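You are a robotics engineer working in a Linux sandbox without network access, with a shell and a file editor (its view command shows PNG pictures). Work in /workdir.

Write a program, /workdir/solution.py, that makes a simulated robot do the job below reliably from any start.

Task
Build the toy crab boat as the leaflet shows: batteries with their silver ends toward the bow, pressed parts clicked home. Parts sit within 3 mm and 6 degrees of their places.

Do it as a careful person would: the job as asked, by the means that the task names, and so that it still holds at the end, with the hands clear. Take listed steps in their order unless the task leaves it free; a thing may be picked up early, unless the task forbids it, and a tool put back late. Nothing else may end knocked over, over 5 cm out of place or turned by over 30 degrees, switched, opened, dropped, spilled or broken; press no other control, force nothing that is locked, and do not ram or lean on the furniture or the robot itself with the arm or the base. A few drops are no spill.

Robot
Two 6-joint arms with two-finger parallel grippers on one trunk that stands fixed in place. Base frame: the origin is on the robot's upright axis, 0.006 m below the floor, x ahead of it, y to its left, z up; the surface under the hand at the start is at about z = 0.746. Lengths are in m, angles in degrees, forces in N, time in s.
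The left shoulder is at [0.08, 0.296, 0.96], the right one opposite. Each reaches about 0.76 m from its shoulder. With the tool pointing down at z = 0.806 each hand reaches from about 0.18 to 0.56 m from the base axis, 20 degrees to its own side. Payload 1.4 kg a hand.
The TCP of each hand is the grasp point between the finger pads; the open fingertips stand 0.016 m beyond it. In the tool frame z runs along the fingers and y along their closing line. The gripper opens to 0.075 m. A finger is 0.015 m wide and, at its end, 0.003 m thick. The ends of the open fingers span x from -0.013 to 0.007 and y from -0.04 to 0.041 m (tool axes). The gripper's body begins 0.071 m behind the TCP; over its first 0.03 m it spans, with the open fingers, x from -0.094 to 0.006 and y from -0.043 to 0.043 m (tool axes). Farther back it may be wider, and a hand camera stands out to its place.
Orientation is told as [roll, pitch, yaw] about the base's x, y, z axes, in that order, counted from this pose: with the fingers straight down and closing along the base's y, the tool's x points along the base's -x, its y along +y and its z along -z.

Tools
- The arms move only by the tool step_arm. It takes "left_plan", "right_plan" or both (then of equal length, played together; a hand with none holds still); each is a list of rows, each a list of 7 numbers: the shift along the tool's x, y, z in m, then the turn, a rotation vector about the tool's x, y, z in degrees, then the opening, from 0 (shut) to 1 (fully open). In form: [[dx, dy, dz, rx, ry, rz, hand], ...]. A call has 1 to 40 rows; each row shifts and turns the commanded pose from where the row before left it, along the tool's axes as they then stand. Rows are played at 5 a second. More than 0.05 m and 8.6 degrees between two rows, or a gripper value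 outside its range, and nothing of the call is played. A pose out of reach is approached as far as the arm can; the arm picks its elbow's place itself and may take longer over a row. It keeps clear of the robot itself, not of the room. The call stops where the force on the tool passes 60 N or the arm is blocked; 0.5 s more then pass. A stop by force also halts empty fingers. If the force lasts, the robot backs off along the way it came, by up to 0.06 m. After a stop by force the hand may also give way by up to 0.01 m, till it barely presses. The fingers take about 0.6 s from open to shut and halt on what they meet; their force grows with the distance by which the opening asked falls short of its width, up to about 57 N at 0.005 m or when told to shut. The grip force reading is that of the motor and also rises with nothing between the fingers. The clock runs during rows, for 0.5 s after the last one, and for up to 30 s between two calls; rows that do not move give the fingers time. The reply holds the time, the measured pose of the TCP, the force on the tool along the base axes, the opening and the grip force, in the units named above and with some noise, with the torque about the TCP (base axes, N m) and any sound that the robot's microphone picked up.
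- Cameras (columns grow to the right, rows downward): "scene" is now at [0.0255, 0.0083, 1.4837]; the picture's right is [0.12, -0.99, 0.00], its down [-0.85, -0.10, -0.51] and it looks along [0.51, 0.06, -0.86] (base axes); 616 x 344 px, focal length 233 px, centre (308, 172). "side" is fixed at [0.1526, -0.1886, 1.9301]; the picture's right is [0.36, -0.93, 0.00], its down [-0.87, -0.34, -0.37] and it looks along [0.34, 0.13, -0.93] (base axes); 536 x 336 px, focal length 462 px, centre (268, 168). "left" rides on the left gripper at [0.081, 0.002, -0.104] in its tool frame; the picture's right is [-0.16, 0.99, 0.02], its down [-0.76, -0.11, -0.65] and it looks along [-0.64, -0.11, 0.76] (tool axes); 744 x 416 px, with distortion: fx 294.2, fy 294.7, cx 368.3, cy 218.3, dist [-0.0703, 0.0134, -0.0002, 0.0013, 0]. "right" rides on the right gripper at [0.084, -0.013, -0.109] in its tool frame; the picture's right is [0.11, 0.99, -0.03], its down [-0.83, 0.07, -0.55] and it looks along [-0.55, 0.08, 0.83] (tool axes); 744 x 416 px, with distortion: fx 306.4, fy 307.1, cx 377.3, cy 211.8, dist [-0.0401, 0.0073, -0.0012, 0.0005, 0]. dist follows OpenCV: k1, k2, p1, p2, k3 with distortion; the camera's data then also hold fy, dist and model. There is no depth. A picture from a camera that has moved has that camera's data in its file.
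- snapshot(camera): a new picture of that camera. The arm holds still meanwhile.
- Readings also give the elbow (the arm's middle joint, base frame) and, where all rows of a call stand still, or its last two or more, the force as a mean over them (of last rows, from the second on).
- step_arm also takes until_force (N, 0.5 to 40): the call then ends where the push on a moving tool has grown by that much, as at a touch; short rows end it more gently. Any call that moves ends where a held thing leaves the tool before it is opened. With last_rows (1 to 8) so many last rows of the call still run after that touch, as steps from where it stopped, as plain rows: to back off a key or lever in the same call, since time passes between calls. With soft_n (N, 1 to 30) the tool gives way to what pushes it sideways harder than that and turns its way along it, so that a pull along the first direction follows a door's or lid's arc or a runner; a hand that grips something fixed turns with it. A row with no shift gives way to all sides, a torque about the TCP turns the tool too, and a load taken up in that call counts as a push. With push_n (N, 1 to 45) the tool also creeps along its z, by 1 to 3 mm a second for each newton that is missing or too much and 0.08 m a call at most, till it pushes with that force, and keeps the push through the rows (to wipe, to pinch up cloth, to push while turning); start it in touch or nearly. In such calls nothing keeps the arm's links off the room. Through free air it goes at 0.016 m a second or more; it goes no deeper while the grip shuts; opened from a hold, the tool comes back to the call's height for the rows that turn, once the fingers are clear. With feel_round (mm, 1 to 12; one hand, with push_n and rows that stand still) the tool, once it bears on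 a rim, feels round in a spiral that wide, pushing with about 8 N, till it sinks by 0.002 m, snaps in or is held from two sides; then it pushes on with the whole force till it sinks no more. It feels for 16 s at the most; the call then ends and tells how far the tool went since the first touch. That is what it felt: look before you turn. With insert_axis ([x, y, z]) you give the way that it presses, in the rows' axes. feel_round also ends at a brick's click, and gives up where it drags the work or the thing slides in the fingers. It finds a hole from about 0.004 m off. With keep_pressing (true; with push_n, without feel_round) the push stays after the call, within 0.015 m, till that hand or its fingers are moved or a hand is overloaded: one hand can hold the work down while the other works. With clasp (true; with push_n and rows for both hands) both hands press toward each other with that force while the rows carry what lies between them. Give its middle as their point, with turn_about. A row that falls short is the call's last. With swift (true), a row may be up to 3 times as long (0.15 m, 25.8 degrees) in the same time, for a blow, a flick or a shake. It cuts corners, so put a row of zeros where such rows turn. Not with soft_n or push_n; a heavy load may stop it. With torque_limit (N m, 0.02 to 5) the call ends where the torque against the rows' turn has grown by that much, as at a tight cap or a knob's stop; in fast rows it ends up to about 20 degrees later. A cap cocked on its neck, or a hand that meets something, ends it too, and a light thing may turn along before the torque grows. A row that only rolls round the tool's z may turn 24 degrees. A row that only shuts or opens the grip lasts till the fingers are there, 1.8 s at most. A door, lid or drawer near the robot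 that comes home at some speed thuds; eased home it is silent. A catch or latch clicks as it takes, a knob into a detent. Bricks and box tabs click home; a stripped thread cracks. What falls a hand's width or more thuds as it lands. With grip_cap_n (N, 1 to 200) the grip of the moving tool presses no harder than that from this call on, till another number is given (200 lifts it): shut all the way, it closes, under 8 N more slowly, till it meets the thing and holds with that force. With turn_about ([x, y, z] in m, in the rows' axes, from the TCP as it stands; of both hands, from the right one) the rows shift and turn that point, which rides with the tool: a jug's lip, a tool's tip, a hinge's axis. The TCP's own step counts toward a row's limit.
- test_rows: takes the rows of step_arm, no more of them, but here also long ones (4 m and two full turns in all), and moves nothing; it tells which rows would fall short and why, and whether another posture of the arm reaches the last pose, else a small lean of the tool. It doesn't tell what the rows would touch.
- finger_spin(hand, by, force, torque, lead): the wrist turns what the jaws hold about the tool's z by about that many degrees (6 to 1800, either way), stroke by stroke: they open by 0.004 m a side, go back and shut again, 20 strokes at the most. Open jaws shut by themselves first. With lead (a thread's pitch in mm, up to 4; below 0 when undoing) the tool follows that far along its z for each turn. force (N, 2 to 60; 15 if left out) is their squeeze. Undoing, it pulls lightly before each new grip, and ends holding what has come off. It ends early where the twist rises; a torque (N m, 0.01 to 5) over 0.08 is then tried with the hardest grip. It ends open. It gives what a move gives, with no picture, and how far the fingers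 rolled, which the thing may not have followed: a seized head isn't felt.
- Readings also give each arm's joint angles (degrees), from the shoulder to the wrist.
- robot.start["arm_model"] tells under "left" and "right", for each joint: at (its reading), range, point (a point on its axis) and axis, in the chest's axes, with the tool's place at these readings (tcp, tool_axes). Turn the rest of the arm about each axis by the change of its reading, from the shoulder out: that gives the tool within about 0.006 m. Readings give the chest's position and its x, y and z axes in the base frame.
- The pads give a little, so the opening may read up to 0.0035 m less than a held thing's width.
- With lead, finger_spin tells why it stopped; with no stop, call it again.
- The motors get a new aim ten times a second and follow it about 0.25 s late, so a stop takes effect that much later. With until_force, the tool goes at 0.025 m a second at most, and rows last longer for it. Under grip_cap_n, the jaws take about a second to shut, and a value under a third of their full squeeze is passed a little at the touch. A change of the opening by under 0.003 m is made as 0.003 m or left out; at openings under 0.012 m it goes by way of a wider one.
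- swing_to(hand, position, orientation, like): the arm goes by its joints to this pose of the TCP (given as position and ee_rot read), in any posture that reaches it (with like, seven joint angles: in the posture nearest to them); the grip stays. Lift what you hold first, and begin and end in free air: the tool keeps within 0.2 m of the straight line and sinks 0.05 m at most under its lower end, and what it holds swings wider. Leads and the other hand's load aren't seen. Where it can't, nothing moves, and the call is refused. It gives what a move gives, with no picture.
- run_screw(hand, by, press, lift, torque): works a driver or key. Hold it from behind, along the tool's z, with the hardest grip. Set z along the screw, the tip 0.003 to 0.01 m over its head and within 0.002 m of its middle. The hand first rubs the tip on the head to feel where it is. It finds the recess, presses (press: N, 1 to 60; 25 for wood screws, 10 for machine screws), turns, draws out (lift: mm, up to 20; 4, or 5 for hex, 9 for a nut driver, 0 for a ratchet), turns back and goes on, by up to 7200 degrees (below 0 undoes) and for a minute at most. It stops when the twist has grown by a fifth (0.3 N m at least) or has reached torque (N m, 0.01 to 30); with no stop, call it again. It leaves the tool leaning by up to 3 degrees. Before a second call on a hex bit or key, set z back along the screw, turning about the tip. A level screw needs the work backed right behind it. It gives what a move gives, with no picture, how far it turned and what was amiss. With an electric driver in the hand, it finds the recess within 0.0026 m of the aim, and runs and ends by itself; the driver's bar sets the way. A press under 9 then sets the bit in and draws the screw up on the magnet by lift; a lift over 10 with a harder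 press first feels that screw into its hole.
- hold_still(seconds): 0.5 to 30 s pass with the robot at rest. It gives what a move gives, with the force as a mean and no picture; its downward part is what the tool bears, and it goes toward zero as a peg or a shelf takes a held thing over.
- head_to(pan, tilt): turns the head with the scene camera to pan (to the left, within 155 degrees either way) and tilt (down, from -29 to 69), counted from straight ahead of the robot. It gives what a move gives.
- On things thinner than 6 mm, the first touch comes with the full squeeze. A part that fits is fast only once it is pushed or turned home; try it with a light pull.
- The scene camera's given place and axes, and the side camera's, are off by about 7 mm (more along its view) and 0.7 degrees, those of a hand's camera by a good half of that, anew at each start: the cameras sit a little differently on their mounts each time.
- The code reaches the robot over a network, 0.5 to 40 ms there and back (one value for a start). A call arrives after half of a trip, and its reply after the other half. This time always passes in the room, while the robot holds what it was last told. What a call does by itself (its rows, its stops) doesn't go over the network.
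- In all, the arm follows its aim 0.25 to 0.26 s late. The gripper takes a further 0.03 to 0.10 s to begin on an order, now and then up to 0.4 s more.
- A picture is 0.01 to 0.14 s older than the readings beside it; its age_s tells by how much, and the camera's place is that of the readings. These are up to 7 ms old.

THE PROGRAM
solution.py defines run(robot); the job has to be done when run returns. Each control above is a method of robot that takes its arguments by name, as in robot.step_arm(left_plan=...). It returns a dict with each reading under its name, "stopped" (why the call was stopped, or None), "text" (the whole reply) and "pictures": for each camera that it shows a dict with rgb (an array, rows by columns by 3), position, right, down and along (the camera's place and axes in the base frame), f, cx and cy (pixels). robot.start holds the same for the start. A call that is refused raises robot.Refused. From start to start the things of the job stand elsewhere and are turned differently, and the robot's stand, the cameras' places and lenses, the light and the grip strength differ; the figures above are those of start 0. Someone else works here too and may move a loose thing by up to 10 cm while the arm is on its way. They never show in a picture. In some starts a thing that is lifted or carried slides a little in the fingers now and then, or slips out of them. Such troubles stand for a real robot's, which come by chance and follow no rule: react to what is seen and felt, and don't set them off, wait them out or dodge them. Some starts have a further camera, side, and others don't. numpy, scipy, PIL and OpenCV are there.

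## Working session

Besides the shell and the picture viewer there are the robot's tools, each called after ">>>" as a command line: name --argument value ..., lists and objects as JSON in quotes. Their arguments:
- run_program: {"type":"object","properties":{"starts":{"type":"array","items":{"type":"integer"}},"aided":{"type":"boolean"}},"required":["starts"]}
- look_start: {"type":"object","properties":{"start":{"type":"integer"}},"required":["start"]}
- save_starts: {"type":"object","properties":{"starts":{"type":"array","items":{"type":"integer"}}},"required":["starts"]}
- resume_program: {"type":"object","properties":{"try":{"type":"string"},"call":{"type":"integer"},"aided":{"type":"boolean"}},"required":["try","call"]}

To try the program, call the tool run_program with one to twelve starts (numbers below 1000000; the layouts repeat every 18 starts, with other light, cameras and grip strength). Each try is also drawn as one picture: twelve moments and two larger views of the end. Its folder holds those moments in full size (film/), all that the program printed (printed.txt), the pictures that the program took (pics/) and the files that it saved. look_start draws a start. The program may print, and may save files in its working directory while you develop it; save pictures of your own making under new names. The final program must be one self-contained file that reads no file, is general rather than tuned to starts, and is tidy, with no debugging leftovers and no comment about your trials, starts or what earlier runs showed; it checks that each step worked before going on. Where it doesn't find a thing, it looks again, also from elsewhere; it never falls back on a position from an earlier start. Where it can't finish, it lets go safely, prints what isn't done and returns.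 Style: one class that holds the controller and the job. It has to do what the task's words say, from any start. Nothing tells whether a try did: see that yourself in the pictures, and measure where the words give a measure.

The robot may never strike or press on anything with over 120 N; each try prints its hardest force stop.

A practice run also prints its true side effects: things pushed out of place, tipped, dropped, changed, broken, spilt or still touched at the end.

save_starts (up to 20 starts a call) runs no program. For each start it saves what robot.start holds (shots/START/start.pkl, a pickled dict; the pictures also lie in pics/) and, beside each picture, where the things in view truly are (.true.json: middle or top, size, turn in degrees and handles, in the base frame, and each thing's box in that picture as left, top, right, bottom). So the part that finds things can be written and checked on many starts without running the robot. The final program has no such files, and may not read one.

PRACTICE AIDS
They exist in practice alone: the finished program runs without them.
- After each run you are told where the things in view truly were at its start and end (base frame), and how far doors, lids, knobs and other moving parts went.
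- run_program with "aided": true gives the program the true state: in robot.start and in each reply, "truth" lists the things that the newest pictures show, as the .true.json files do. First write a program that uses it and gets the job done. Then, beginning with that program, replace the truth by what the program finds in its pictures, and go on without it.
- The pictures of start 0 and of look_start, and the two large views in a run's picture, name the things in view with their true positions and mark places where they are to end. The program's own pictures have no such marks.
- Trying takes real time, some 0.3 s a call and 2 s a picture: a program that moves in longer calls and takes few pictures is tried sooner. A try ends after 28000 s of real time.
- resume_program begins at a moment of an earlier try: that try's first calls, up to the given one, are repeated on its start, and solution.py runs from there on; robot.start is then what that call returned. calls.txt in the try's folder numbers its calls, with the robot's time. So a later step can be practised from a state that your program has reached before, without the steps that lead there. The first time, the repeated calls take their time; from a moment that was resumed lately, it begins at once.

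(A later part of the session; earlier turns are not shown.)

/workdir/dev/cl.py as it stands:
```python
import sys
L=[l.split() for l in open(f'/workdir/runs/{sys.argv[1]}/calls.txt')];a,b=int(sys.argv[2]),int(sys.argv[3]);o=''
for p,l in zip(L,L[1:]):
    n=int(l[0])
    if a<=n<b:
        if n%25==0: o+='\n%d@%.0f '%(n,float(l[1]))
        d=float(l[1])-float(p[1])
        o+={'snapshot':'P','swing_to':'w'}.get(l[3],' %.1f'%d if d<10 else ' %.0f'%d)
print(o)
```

>>> run_program --starts '[115,116,117,118,119,121]'

```text
start 115: the program ran to its end; ended at 2299 s after 1263 calls; force stops 0; side effects: none; picture: runs/064_start115/film.png
truly, at the start (base frame, m): ballast bar middle [0.39, 0.388, 0.752], turned 42.0 degrees; toy creel middle [0.267, 0.287, 0.757], turned -113.0 degrees; toy creel middle [0.458, 0.156, 0.757], turned -146.0 degrees; fish hatch middle [0.343, 0.111, 0.754], turned 61.0 degrees; winch drum middle [0.655, 0.349, 0.755], turned 68.0 degrees; wheelhouse middle [0.624, -0.593, 0.766], turned -179.0 degrees; smoke stack middle [0.536, -0.432, 0.762], turned -119.0 degrees; boat mast middle [0.645, 0.417, 0.815], turned 39.0 degrees; life ring middle [0.427, -0.435, 0.749], turned -16.0 degrees; boat rudder middle [0.372, 0.208, 0.766], turned 10.0 degrees; battery middle [0.524, 0.086, 0.751], turned -22.0 degrees; battery middle [0.641, 0.116, 0.751], turned 174.0 degrees; boat motor middle [0.403, 0.261, 0.753], turned -137.0 degrees; boat deck middle [0.384, -0.154, 0.756], turned -82.0 degrees; cabin roof middle [0.49, -0.552, 0.756], turned -123.0 degrees; red side light middle [0.707, -0.381, 0.75], turned -162.0 degrees
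truly, at the end (base frame, m): ballast bar middle [0.574, -0.195, 0.78], turned -80.0 degrees; toy creel middle [0.536, 0.009, 0.837], turned 100.0 degrees; toy creel middle [0.544, -0.033, 0.837], turned 100.0 degrees; fish hatch middle [0.552, -0.077, 0.835], turned 101.0 degrees; winch drum middle [0.56, -0.12, 0.839], turned 100.0 degrees; wheelhouse middle [0.571, -0.183, 0.845], turned -79.0 degrees; smoke stack middle [0.568, -0.166, 0.892], turned -88.0 degrees; boat mast middle [0.581, -0.233, 0.894], turned 102.0 degrees; life ring middle [0.586, -0.264, 0.828], turned -62.0 degrees; boat rudder middle [0.523, 0.081, 0.79], turned -81.0 degrees; battery middle [0.561, -0.128, 0.783], turned -79.0 degrees; battery middle [0.55, -0.065, 0.783], turned -80.0 degrees; boat motor middle [0.537, 0.001, 0.781], turned -79.0 degrees; boat deck middle [0.562, -0.134, 0.831], turned -80.0 degrees; cabin roof middle [0.571, -0.183, 0.874], turned -79.0 degrees; red side light middle [0.594, -0.2, 0.883], turned 67.0 degrees
The boat is built.

start 116: the program ran to its end; ended at 2014 s after 1053 calls; force stops 0; side effects: none; picture: runs/064_start116/film.png
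truly, at the start (base frame, m): ballast bar middle [0.397, 0.022, 0.753], turned -112.0 degrees; toy creel middle [0.383, -0.669, 0.758], turned -129.0 degrees; toy creel middle [0.373, 0.364, 0.758], turned 163.0 degrees; fish hatch middle [0.321, 0.293, 0.755], turned -119.0 degrees; winch drum middle [0.653, 0.045, 0.756], turned 157.0 degrees; wheelhouse middle [0.323, -0.539, 0.765], turned 79.0 degrees; smoke stack middle [0.66, -0.447, 0.762], turned -31.0 degrees; boat mast middle [0.465, 0.283, 0.807], turned 122.0 degrees; life ring middle [0.406, -0.483, 0.75], turned -37.0 degrees; boat rudder middle [0.4, 0.208, 0.765], turned 174.0 degrees; battery middle [0.61, 0.226, 0.759], turned 179.0 degrees; battery middle [0.394, 0.264, 0.752], turned -163.0 degrees; boat motor middle [0.34, 0.213, 0.754], turned -71.0 degrees; boat deck middle [0.383, -0.223, 0.757], turned -84.0 degrees; cabin roof middle [0.475, 0.114, 0.756], turned -14.0 degrees; red side light middle [0.504, -0.438, 0.751], turned -44.0 degrees
truly, at the end (base frame, m): ballast bar middle [0.529, -0.231, 0.777], turned -86.0 degrees; toy creel middle [0.518, -0.053, 0.826], turned 94.0 degrees; toy creel middle [0.52, -0.089, 0.826], turned 94.0 degrees; fish hatch middle [0.523, -0.128, 0.824], turned -86.0 degrees; winch drum middle [0.525, -0.166, 0.828], turned -87.0 degrees; wheelhouse middle [0.529, -0.22, 0.833], turned -86.0 degrees; smoke stack middle [0.527, -0.206, 0.874], turned -9.0 degrees; boat mast middle [0.532, -0.264, 0.876], turned 95.0 degrees; life ring middle [0.533, -0.292, 0.819], turned 16.0 degrees; boat rudder middle [0.514, 0.011, 0.786], turned -87.0 degrees; battery middle [0.526, -0.172, 0.78], turned -85.0 degrees; battery middle [0.522, -0.117, 0.78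], turned -86.0 degrees; boat motor middle [0.518, -0.06, 0.778], turned -87.0 degrees; boat deck middle [0.526, -0.178, 0.821], turned -86.0 degrees; cabin roof middle [0.529, -0.22, 0.858], turned -86.0 degrees; red side light middle [0.546, -0.238, 0.866], turned 117.0 degrees
The boat is built.

start 117: the program ran to its end; ended at 2452 s after 1329 calls; force stops 0; side effects: none; picture: runs/064_start117/film.png
truly, at the start (base frame, m): ballast bar middle [0.413, 0.297, 0.756], turned 87.0 degrees; toy creel middle [0.351, 0.238, 0.761], turned 150.0 degrees; toy creel middle [0.378, 0.457, 0.761], turned -57.0 degrees; fish hatch middle [0.476, 0.332, 0.758], turned 126.0 degrees; winch drum middle [0.75, 0.405, 0.759], turned -154.0 degrees; wheelhouse middle [0.489, -0.36, 0.769], turned -23.0 degrees; smoke stack middle [0.402, -0.277, 0.766], turned -1.0 degrees; boat mast middle [0.704, 0.185, 0.816], turned 18.0 degrees; life ring middle [0.427, -0.09, 0.753], turned 8.0 degrees; boat rudder middle [0.518, 0.239, 0.753], turned -51.0 degrees; battery middle [0.703, 0.322, 0.755], turned -73.0 degrees; battery middle [0.315, 0.335, 0.755], turned -21.0 degrees; boat motor middle [0.763, 0.16, 0.757], turned -111.0 degrees; boat deck middle [0.342, -0.014, 0.76], turned -94.0 degrees; cabin roof middle [0.624, -0.42, 0.76], turned -37.0 degrees; red side light middle [0.502, -0.432, 0.754], turned -86.0 degrees
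truly, at the end (base frame, m): ballast bar middle [0.52, -0.118, 0.783], turned 88.0 degrees; toy creel middle [0.526, 0.041, 0.837], turned -92.0 degrees; toy creel middle [0.528, 0.082, 0.837], turned 87.0 degrees; fish hatch middle [0.525, -0.002, 0.835], turned 86.0 degrees; winch drum middle [0.523, -0.045, 0.84], turned 88.0 degrees; wheelhouse middle [0.521, -0.105, 0.846], turned -93.0 degrees; smoke stack middle [0.521, -0.088, 0.891], turned -44.0 degrees; boat mast middle [0.518, -0.154, 0.892], turned -88.0 degrees; life ring middle [0.516, -0.185, 0.829], turned -13.0 degrees; boat rudder middle [0.531, 0.152, 0.793], turned -92.0 degrees; battery middle [0.523, -0.051, 0.786], turned -92.0 degrees; battery middle [0.525, 0.01, 0.786], turned -91.0 degrees; boat motor middle [0.528, 0.074, 0.784], turned -93.0 degrees; boat deck middle [0.523, -0.058, 0.832], turned -92.0 degrees; cabin roof middle [0.521, -0.105, 0.873], turned -93.0 degrees; red side light middle [0.538, -0.126, 0.881], turned 68.0 degrees
The boat is built.

start 118: the program ran to its end; ended at 3047 s after 1572 calls; force stops 0; side effects: none; picture: runs/064_start118/film.png
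truly, at the start (base frame, m): ballast bar middle [0.564, 0.084, 0.745], turned 178.0 degrees; toy creel middle [0.493, 0.27, 0.75], turned -150.0 degrees; toy creel middle [0.577, 0.396, 0.75], turned -159.0 degrees; fish hatch middle [0.305, -0.567, 0.747], turned -171.0 degrees; winch drum middle [0.482, 0.389, 0.748], turned -41.0 degrees; wheelhouse middle [0.227, -0.449, 0.759], turned -45.0 degrees; smoke stack middle [0.391, -0.206, 0.755], turned -10.0 degrees; boat mast middle [0.588, 0.22, 0.816], turned -4.0 degrees; life ring middle [0.247, -0.367, 0.742], turned 95.0 degrees; boat rudder middle [0.503, 0.203, 0.759], turned -54.0 degrees; battery middle [0.64, 0.342, 0.749], turned 107.0 degrees; battery middle [0.743, 0.233, 0.744], turned 62.0 degrees; boat motor middle [0.439, 0.193, 0.746], turned 1.0 degrees; boat deck middle [0.318, -0.054, 0.749], turned -104.0 degrees; cabin roof middle [0.352, -0.418, 0.749], turned 120.0 degrees; red side light middle [0.45, -0.51, 0.743], turned -158.0 degrees
truly, at the end (base frame, m): ballast bar middle [0.496, -0.191, 0.773], turned -101.0 degrees; toy creel middle [0.536, 0.011, 0.829], turned 79.0 degrees; toy creel middle [0.528, -0.031, 0.829], turned 79.0 degrees; fish hatch middle [0.519, -0.075, 0.827], turned -101.0 degrees; winch drum middle [0.51, -0.117, 0.832], turned -101.0 degrees; wheelhouse middle [0.498, -0.179, 0.837], turned -101.0 degrees; smoke stack middle [0.501, -0.162, 0.884], turned 20.0 degrees; boat mast middle [0.488, -0.228, 0.886], turned 77.0 degrees; life ring middle [0.481, -0.259, 0.82], turned 149.0 degrees; boat rudder middle [0.55, 0.082, 0.783], turned -100.0 degrees; battery middle [0.509, -0.124, 0.776], turned -101.0 degrees; battery middle [0.521, -0.062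, 0.776], turned -102.0 degrees; boat motor middle [0.534, 0.003, 0.774], turned -101.0 degrees; boat deck middle [0.508, -0.13, 0.824], turned -101.0 degrees; cabin roof middle [0.498, -0.179, 0.866], turned -102.0 degrees
The boat is built.

start 119: the program ran to its end; ended at 1481 s after 715 calls; force stops 0; side effects: none; picture: runs/064_start119/film.png
truly, at the start (base frame, m): ballast bar middle [0.447, -0.079, 0.752], turned -120.0 degrees; toy creel middle [0.606, -0.711, 0.757], turned 161.0 degrees; toy creel middle [0.615, 0.183, 0.757], turned -12.0 degrees; fish hatch middle [0.404, 0.028, 0.754], turned -40.0 degrees; winch drum middle [0.771, 0.062, 0.755], turned 23.0 degrees; wheelhouse middle [0.456, 0.211, 0.765], turned 102.0 degrees; smoke stack middle [0.222, -0.521, 0.761], turned -68.0 degrees; boat mast middle [0.669, -0.059, 0.808], turned -75.0 degrees; life ring middle [0.257, -0.668, 0.749], turned -117.0 degrees; boat rudder middle [0.52, 0.082, 0.765], turned 83.0 degrees; battery middle [0.462, -0.019, 0.751], turned 160.0 degrees; battery middle [0.735, -0.127, 0.751], turned -103.0 degrees; boat motor middle [0.346, 0.098, 0.753], turned -168.0 degrees; boat deck middle [0.296, -0.298, 0.756], turned -108.0 degrees; cabin roof middle [0.528, -0.432, 0.756], turned 110.0 degrees; red side light middle [0.26, -0.524, 0.751], turned 85.0 degrees
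truly, at the end (base frame, m): ballast bar middle [0.435, -0.365, 0.777], turned -103.0 degrees; toy creel middle [0.477, -0.185, 0.827], turned -103.0 degrees; toy creel middle [0.468, -0.222, 0.827], turned -103.0 degrees; fish hatch middle [0.404, 0.028, 0.754], turned -40.0 degrees; winch drum middle [0.856, 0.167, 0.755], turned -156.0 degrees; wheelhouse middle [0.456, 0.211, 0.765], turned 102.0 degrees; smoke stack middle [0.222, -0.521, 0.761], turned -68.0 degrees; boat mast middle [0.668, -0.059, 0.808], turned -78.0 degrees; life ring middle [0.257, -0.668, 0.749], turned -117.0 degrees; boat rudder middle [0.49, -0.122, 0.786], turned -98.0 degrees; battery middle [0.462, -0.25, 0.78], turned -103.0 degrees; battery middle [0.449, -0.306, 0.78], turned -103.0 degrees; boat motor middle [0.475, -0.193, 0.778], turned -103.0 degrees; boat deck middle [0.448, -0.311, 0.823], turned -103.0 degrees; cabin roof middle [0.528, -0.432, 0.756], turned 110.0 degrees; green side light middle [0.352, -0.647, 0.751], turned 147.0 degrees
Not fitted: drum, hatch, ring, mast, wheelhouse, roof, red light, green light, stack

start 121: the program ran to its end; ended at 2362 s after 1224 calls; force stops 0; side effects: none; picture: runs/064_start121/film.png
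truly, at the start (base frame, m): ballast bar middle [0.427, 0.179, 0.742], turned -19.0 degrees; toy creel middle [0.613, 0.238, 0.747], turned -147.0 degrees; toy creel middle [0.372, 0.303, 0.747], turned -166.0 degrees; fish hatch middle [0.442, 0.117, 0.744], turned 175.0 degrees; winch drum middle [0.335, 0.106, 0.745], turned -71.0 degrees; wheelhouse middle [0.494, -0.487, 0.755], turned -116.0 degrees; smoke stack middle [0.56, -0.391, 0.751], turned 159.0 degrees; boat mast middle [0.478, 0.413, 0.798], turned -39.0 degrees; life ring middle [0.717, -0.449, 0.739], turned 173.0 degrees; boat rudder middle [0.546, 0.111, 0.755], turned 62.0 degrees; battery middle [0.671, 0.028, 0.741], turned -14.0 degrees; battery middle [0.659, 0.177, 0.741], turned -150.0 degrees; boat motor middle [0.559, 0.4, 0.743], turned -114.0 degrees; boat deck middle [0.372, -0.145, 0.746], turned -86.0 degrees; cabin roof middle [0.688, -0.318, 0.746], turned 50.0 degrees; red side light middle [0.29, -0.244, 0.741], turned 154.0 degrees
truly, at the end (base frame, m): ballast bar middle [0.554, -0.207, 0.767], turned -83.0 degrees; toy creel middle [0.529, -0.023, 0.818], turned 98.0 degrees; toy creel middle [0.534, -0.061, 0.818], turned 98.0 degrees; fish hatch middle [0.54, -0.101, 0.816], turned 98.0 degrees; winch drum middle [0.544, -0.14, 0.821], turned -83.0 degrees; wheelhouse middle [0.552, -0.196, 0.826], turned -82.0 degrees; smoke stack middle [0.55, -0.181, 0.868], turned 179.0 degrees; boat mast middle [0.558, -0.242, 0.869], turned -80.0 degrees; life ring middle [0.562, -0.27, 0.811], turned 7.0 degrees; boat rudder middle [0.52, 0.042, 0.776], turned -83.0 degrees; battery middle [0.546, -0.147, 0.77], turned -81.0 degrees; battery middle [0.538, -0.09, 0.77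], turned -82.0 degrees; boat motor middle [0.53, -0.031, 0.768], turned -82.0 degrees; boat deck middle [0.547, -0.152, 0.813], turned -82.0 degrees; cabin roof middle [0.552, -0.196, 0.851], turned -82.0 degrees; red side light middle [0.572, -0.213, 0.859], turned 75.0 degrees
The boat is built.
```

```bash
cd /workdir; rm -rf keep105 keep110 keep114; cp -r runs/064_start119 keep119; ls keep119; ls keep119/pics | tail -60 | tr '\n' ' '; cat keep119/printed.txt; python3 dev/cl.py 064_start119 640 716 | cut -c1-220
```

```text
calls.txt
film
film.png
pics
printed.txt
solution.py
663_left.json 663_left.png 666_left.json 666_left.png 669_left.json 669_left.png 672_left.json 672_left.png 675_left.json 675_left.png 677_left.json 677_left.png 684_left.json 684_left.png 695_left.json 695_left.png 698_left.json 698_left.png 702_left.json 702_left.png 705_left.json 705_left.png 709_left.json 709_left.png 713_left.json 713_left.png 716_left.json 716_left.png 718_left.json 718_left.png 724_left.json 724_left.png 727_left.json 727_left.png 731_left.json 731_left.png 734_left.json 734_left.png 737_left.json 737_left.png 740_left.json 740_left.png 744_left.json 744_left.png 747_left.json 747_left.png 750_left.json 750_left.png 753_left.json 753_left.png 757_left.json 757_left.png 760_left.json 760_left.png 763_left.json 763_left.png 766_left.json 766_left.png 770_left.json 770_left.png Not fitted: drum, hatch, ring, mast, wheelhouse, roof, red light, green light, stack
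wP 8.4wP 9.4 2.2wP 3.0
650@1276 wP 8.7 1.1wP 24wP 2.0 1.1P 1.5P 8.6 1.3 2.0 8.1wP 8.5wP 9.3 0.9
675@1357 wP 7.9wP 3.5wP 7.3wP 5.6wP 7.1wP 8.0wP 7.7wP 8.7 0.7
700@1420 wP 13wP 8.7wP 11wP 8.7wP 16w
```

View /workdir/runs/064_start119/film.png

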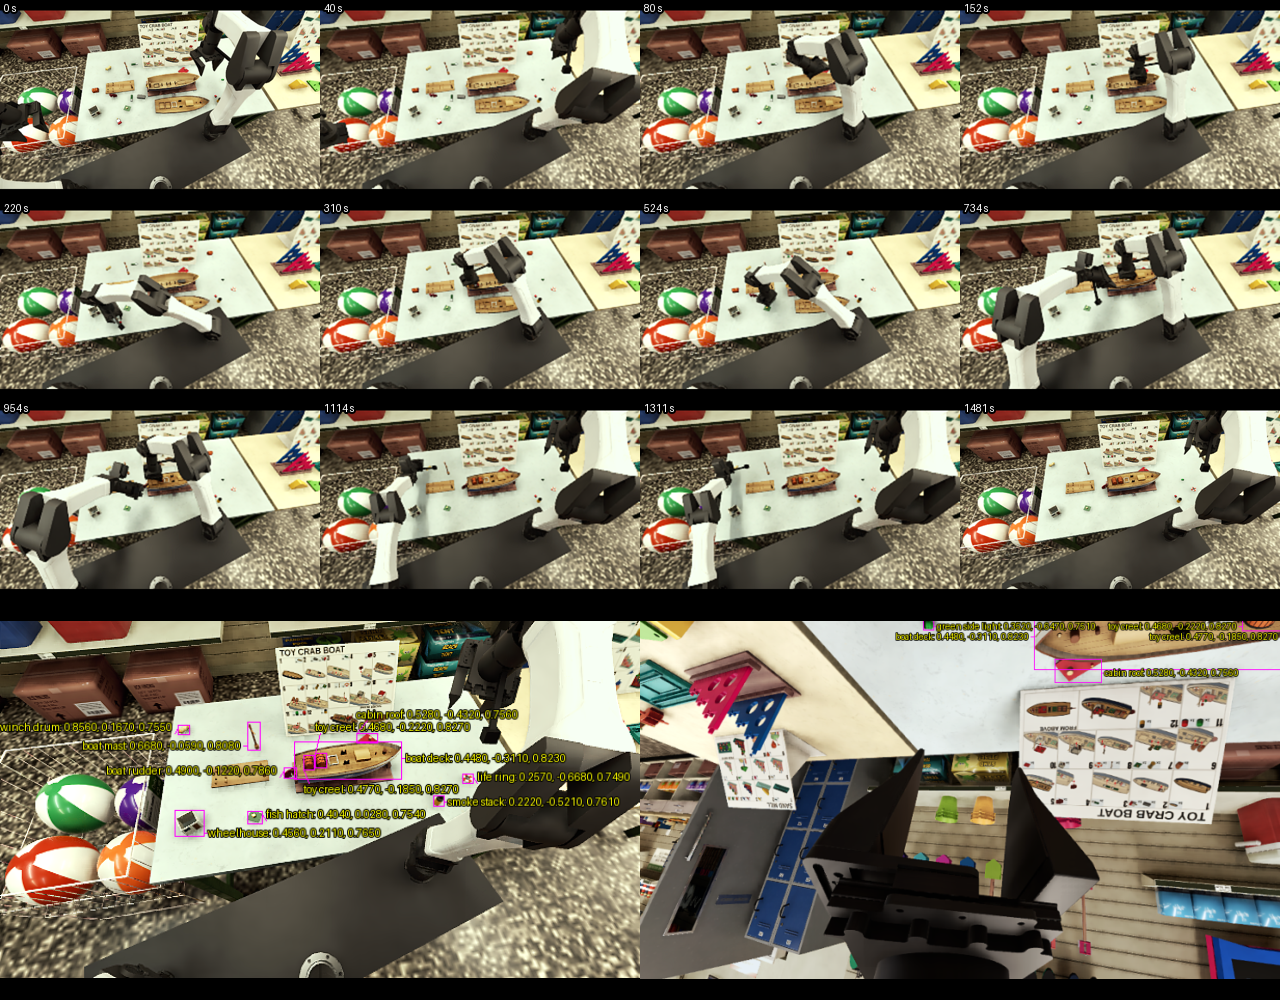

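```bash
cd /workdir; python3 dev/cl.py 064_start119 500 650 | cut -c1-260; ls keep119/pics | grep png | awk -F_ '$1>500' | tr '\n' ' '; cat dev/sheet2.py; ls src; wc -l src/*
```

```text
500@950  1.1PP 3.1 1.1 1.1 1.2 1.1 1.1PP 2.0 1.2 1.1 1.3 1.1 1.2 1.1 1.1 1.1 1.8 1.3 1.5 1.3 1.4
525@979  1.3 1.3 2.1 1.4 1.3 0.9 1.4 1.5 2.3PP 12w 6.2wP 1.9 1.6 2.5 1.3 2.2 8.8 1.7w 1.6
550@1040  6.3wPP 2.7 1.1 1.1PP 3.5 1.1 1.1 1.2PP 3.2 1.1 1.2 1.1PP 2.4 1.1 1.1 1.2
575@1066  1.7 0.9 1.4 1.5 2.3PP 35w 5.6wP 2.1 1.1P 1.5P 8.5 1.4 1.9 8.1wP 7.5w
600@1148 P 9.5 0.9wP 7.8wP 5.3wP 1.9wP 4.1wP 8.6wP 31wP 1.9P
625@1226  1.8 1.1 1.2 1.1 1.1 1.1P 1.1 1.1 1.2 1.1 8.5 1.3 2.0 1.7wP 8.4wP 9.4 2.2wP 3.0
505_right.png 510_left.png 521_left.png 533_right.png 545_right.png 546_left.png 549_right.png 550_left.png 558_right.png 559_left.png 583_right.png 584_left.png 590_right.png 602_right.png 603_left.png 607_right.png 608_left.png 613_right.png 614_left.png 620_right.png 621_left.png 631_right.png 632_left.png 638_left.png 641_left.png 643_left.png 649_left.png 652_left.png 656_left.png 659_left.png 663_left.png 666_left.png 669_left.png 672_left.png 675_left.png 677_left.png 684_left.png 695_left.png 698_left.png 702_left.png 705_left.png 709_left.png 713_left.png 716_left.png 718_left.png 724_left.png 727_left.png 731_left.png 734_left.png 737_left.png 740_left.png 744_left.png 747_left.png 750_left.png 753_left.png 757_left.png 760_left.png 763_left.png 766_left.png 770_left.png import cv2,numpy as np,glob,sys
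ims=[]
for n in map(int,sys.argv[2:]):
    f=glob.glob(f'{sys.argv[1]}/pics/{n:03d}_*.png')[0];im=cv2.imread(f)[::-1,::-1].copy();im=(255*(im/255)**.7).astype(np.uint8)[60:,130:-130];im=im.copy();cv2.putText(im,str(n),(5,18),0,.6,(0,255,255),2);ims.append(im)
while len(ims)%4: ims.append(ims[0]*0)
cv2.imwrite('/tmp/sheet.jpg',np.vstack([np.hstack(ims[i:i+4]) for i in range(0,len(ims),4)]))
00_head.py
10_arm.py
20_camera.py
30_mesh.py
35_shapes.py
37_robot.py
40_edges.py
45_find.py
50_plan.py
60_control.py
62_look.py
63_survey.py
64_handle.py
66_job.py
   104 src/00_head.py
   111 src/10_arm.py
   174 src/20_camera.py
   134 src/30_mesh.py
   217 src/35_shapes.py
    29 src/37_robot.py
   185 src/40_edges.py
   317 src/45_find.py
   543 src/50_plan.py
   173 src/60_control.py
   152 src/62_look.py
   109 src/63_survey.py
   422 src/64_handle.py
   231 src/66_job.py
  2901 total
```

```bash
cd /workdir; python3 dev/sheet2.py keep119 638 641 643 649 652 656 659 663 666 669 672 675 677 684 695 698 702 705 709 713
```

```text
(no output)
```

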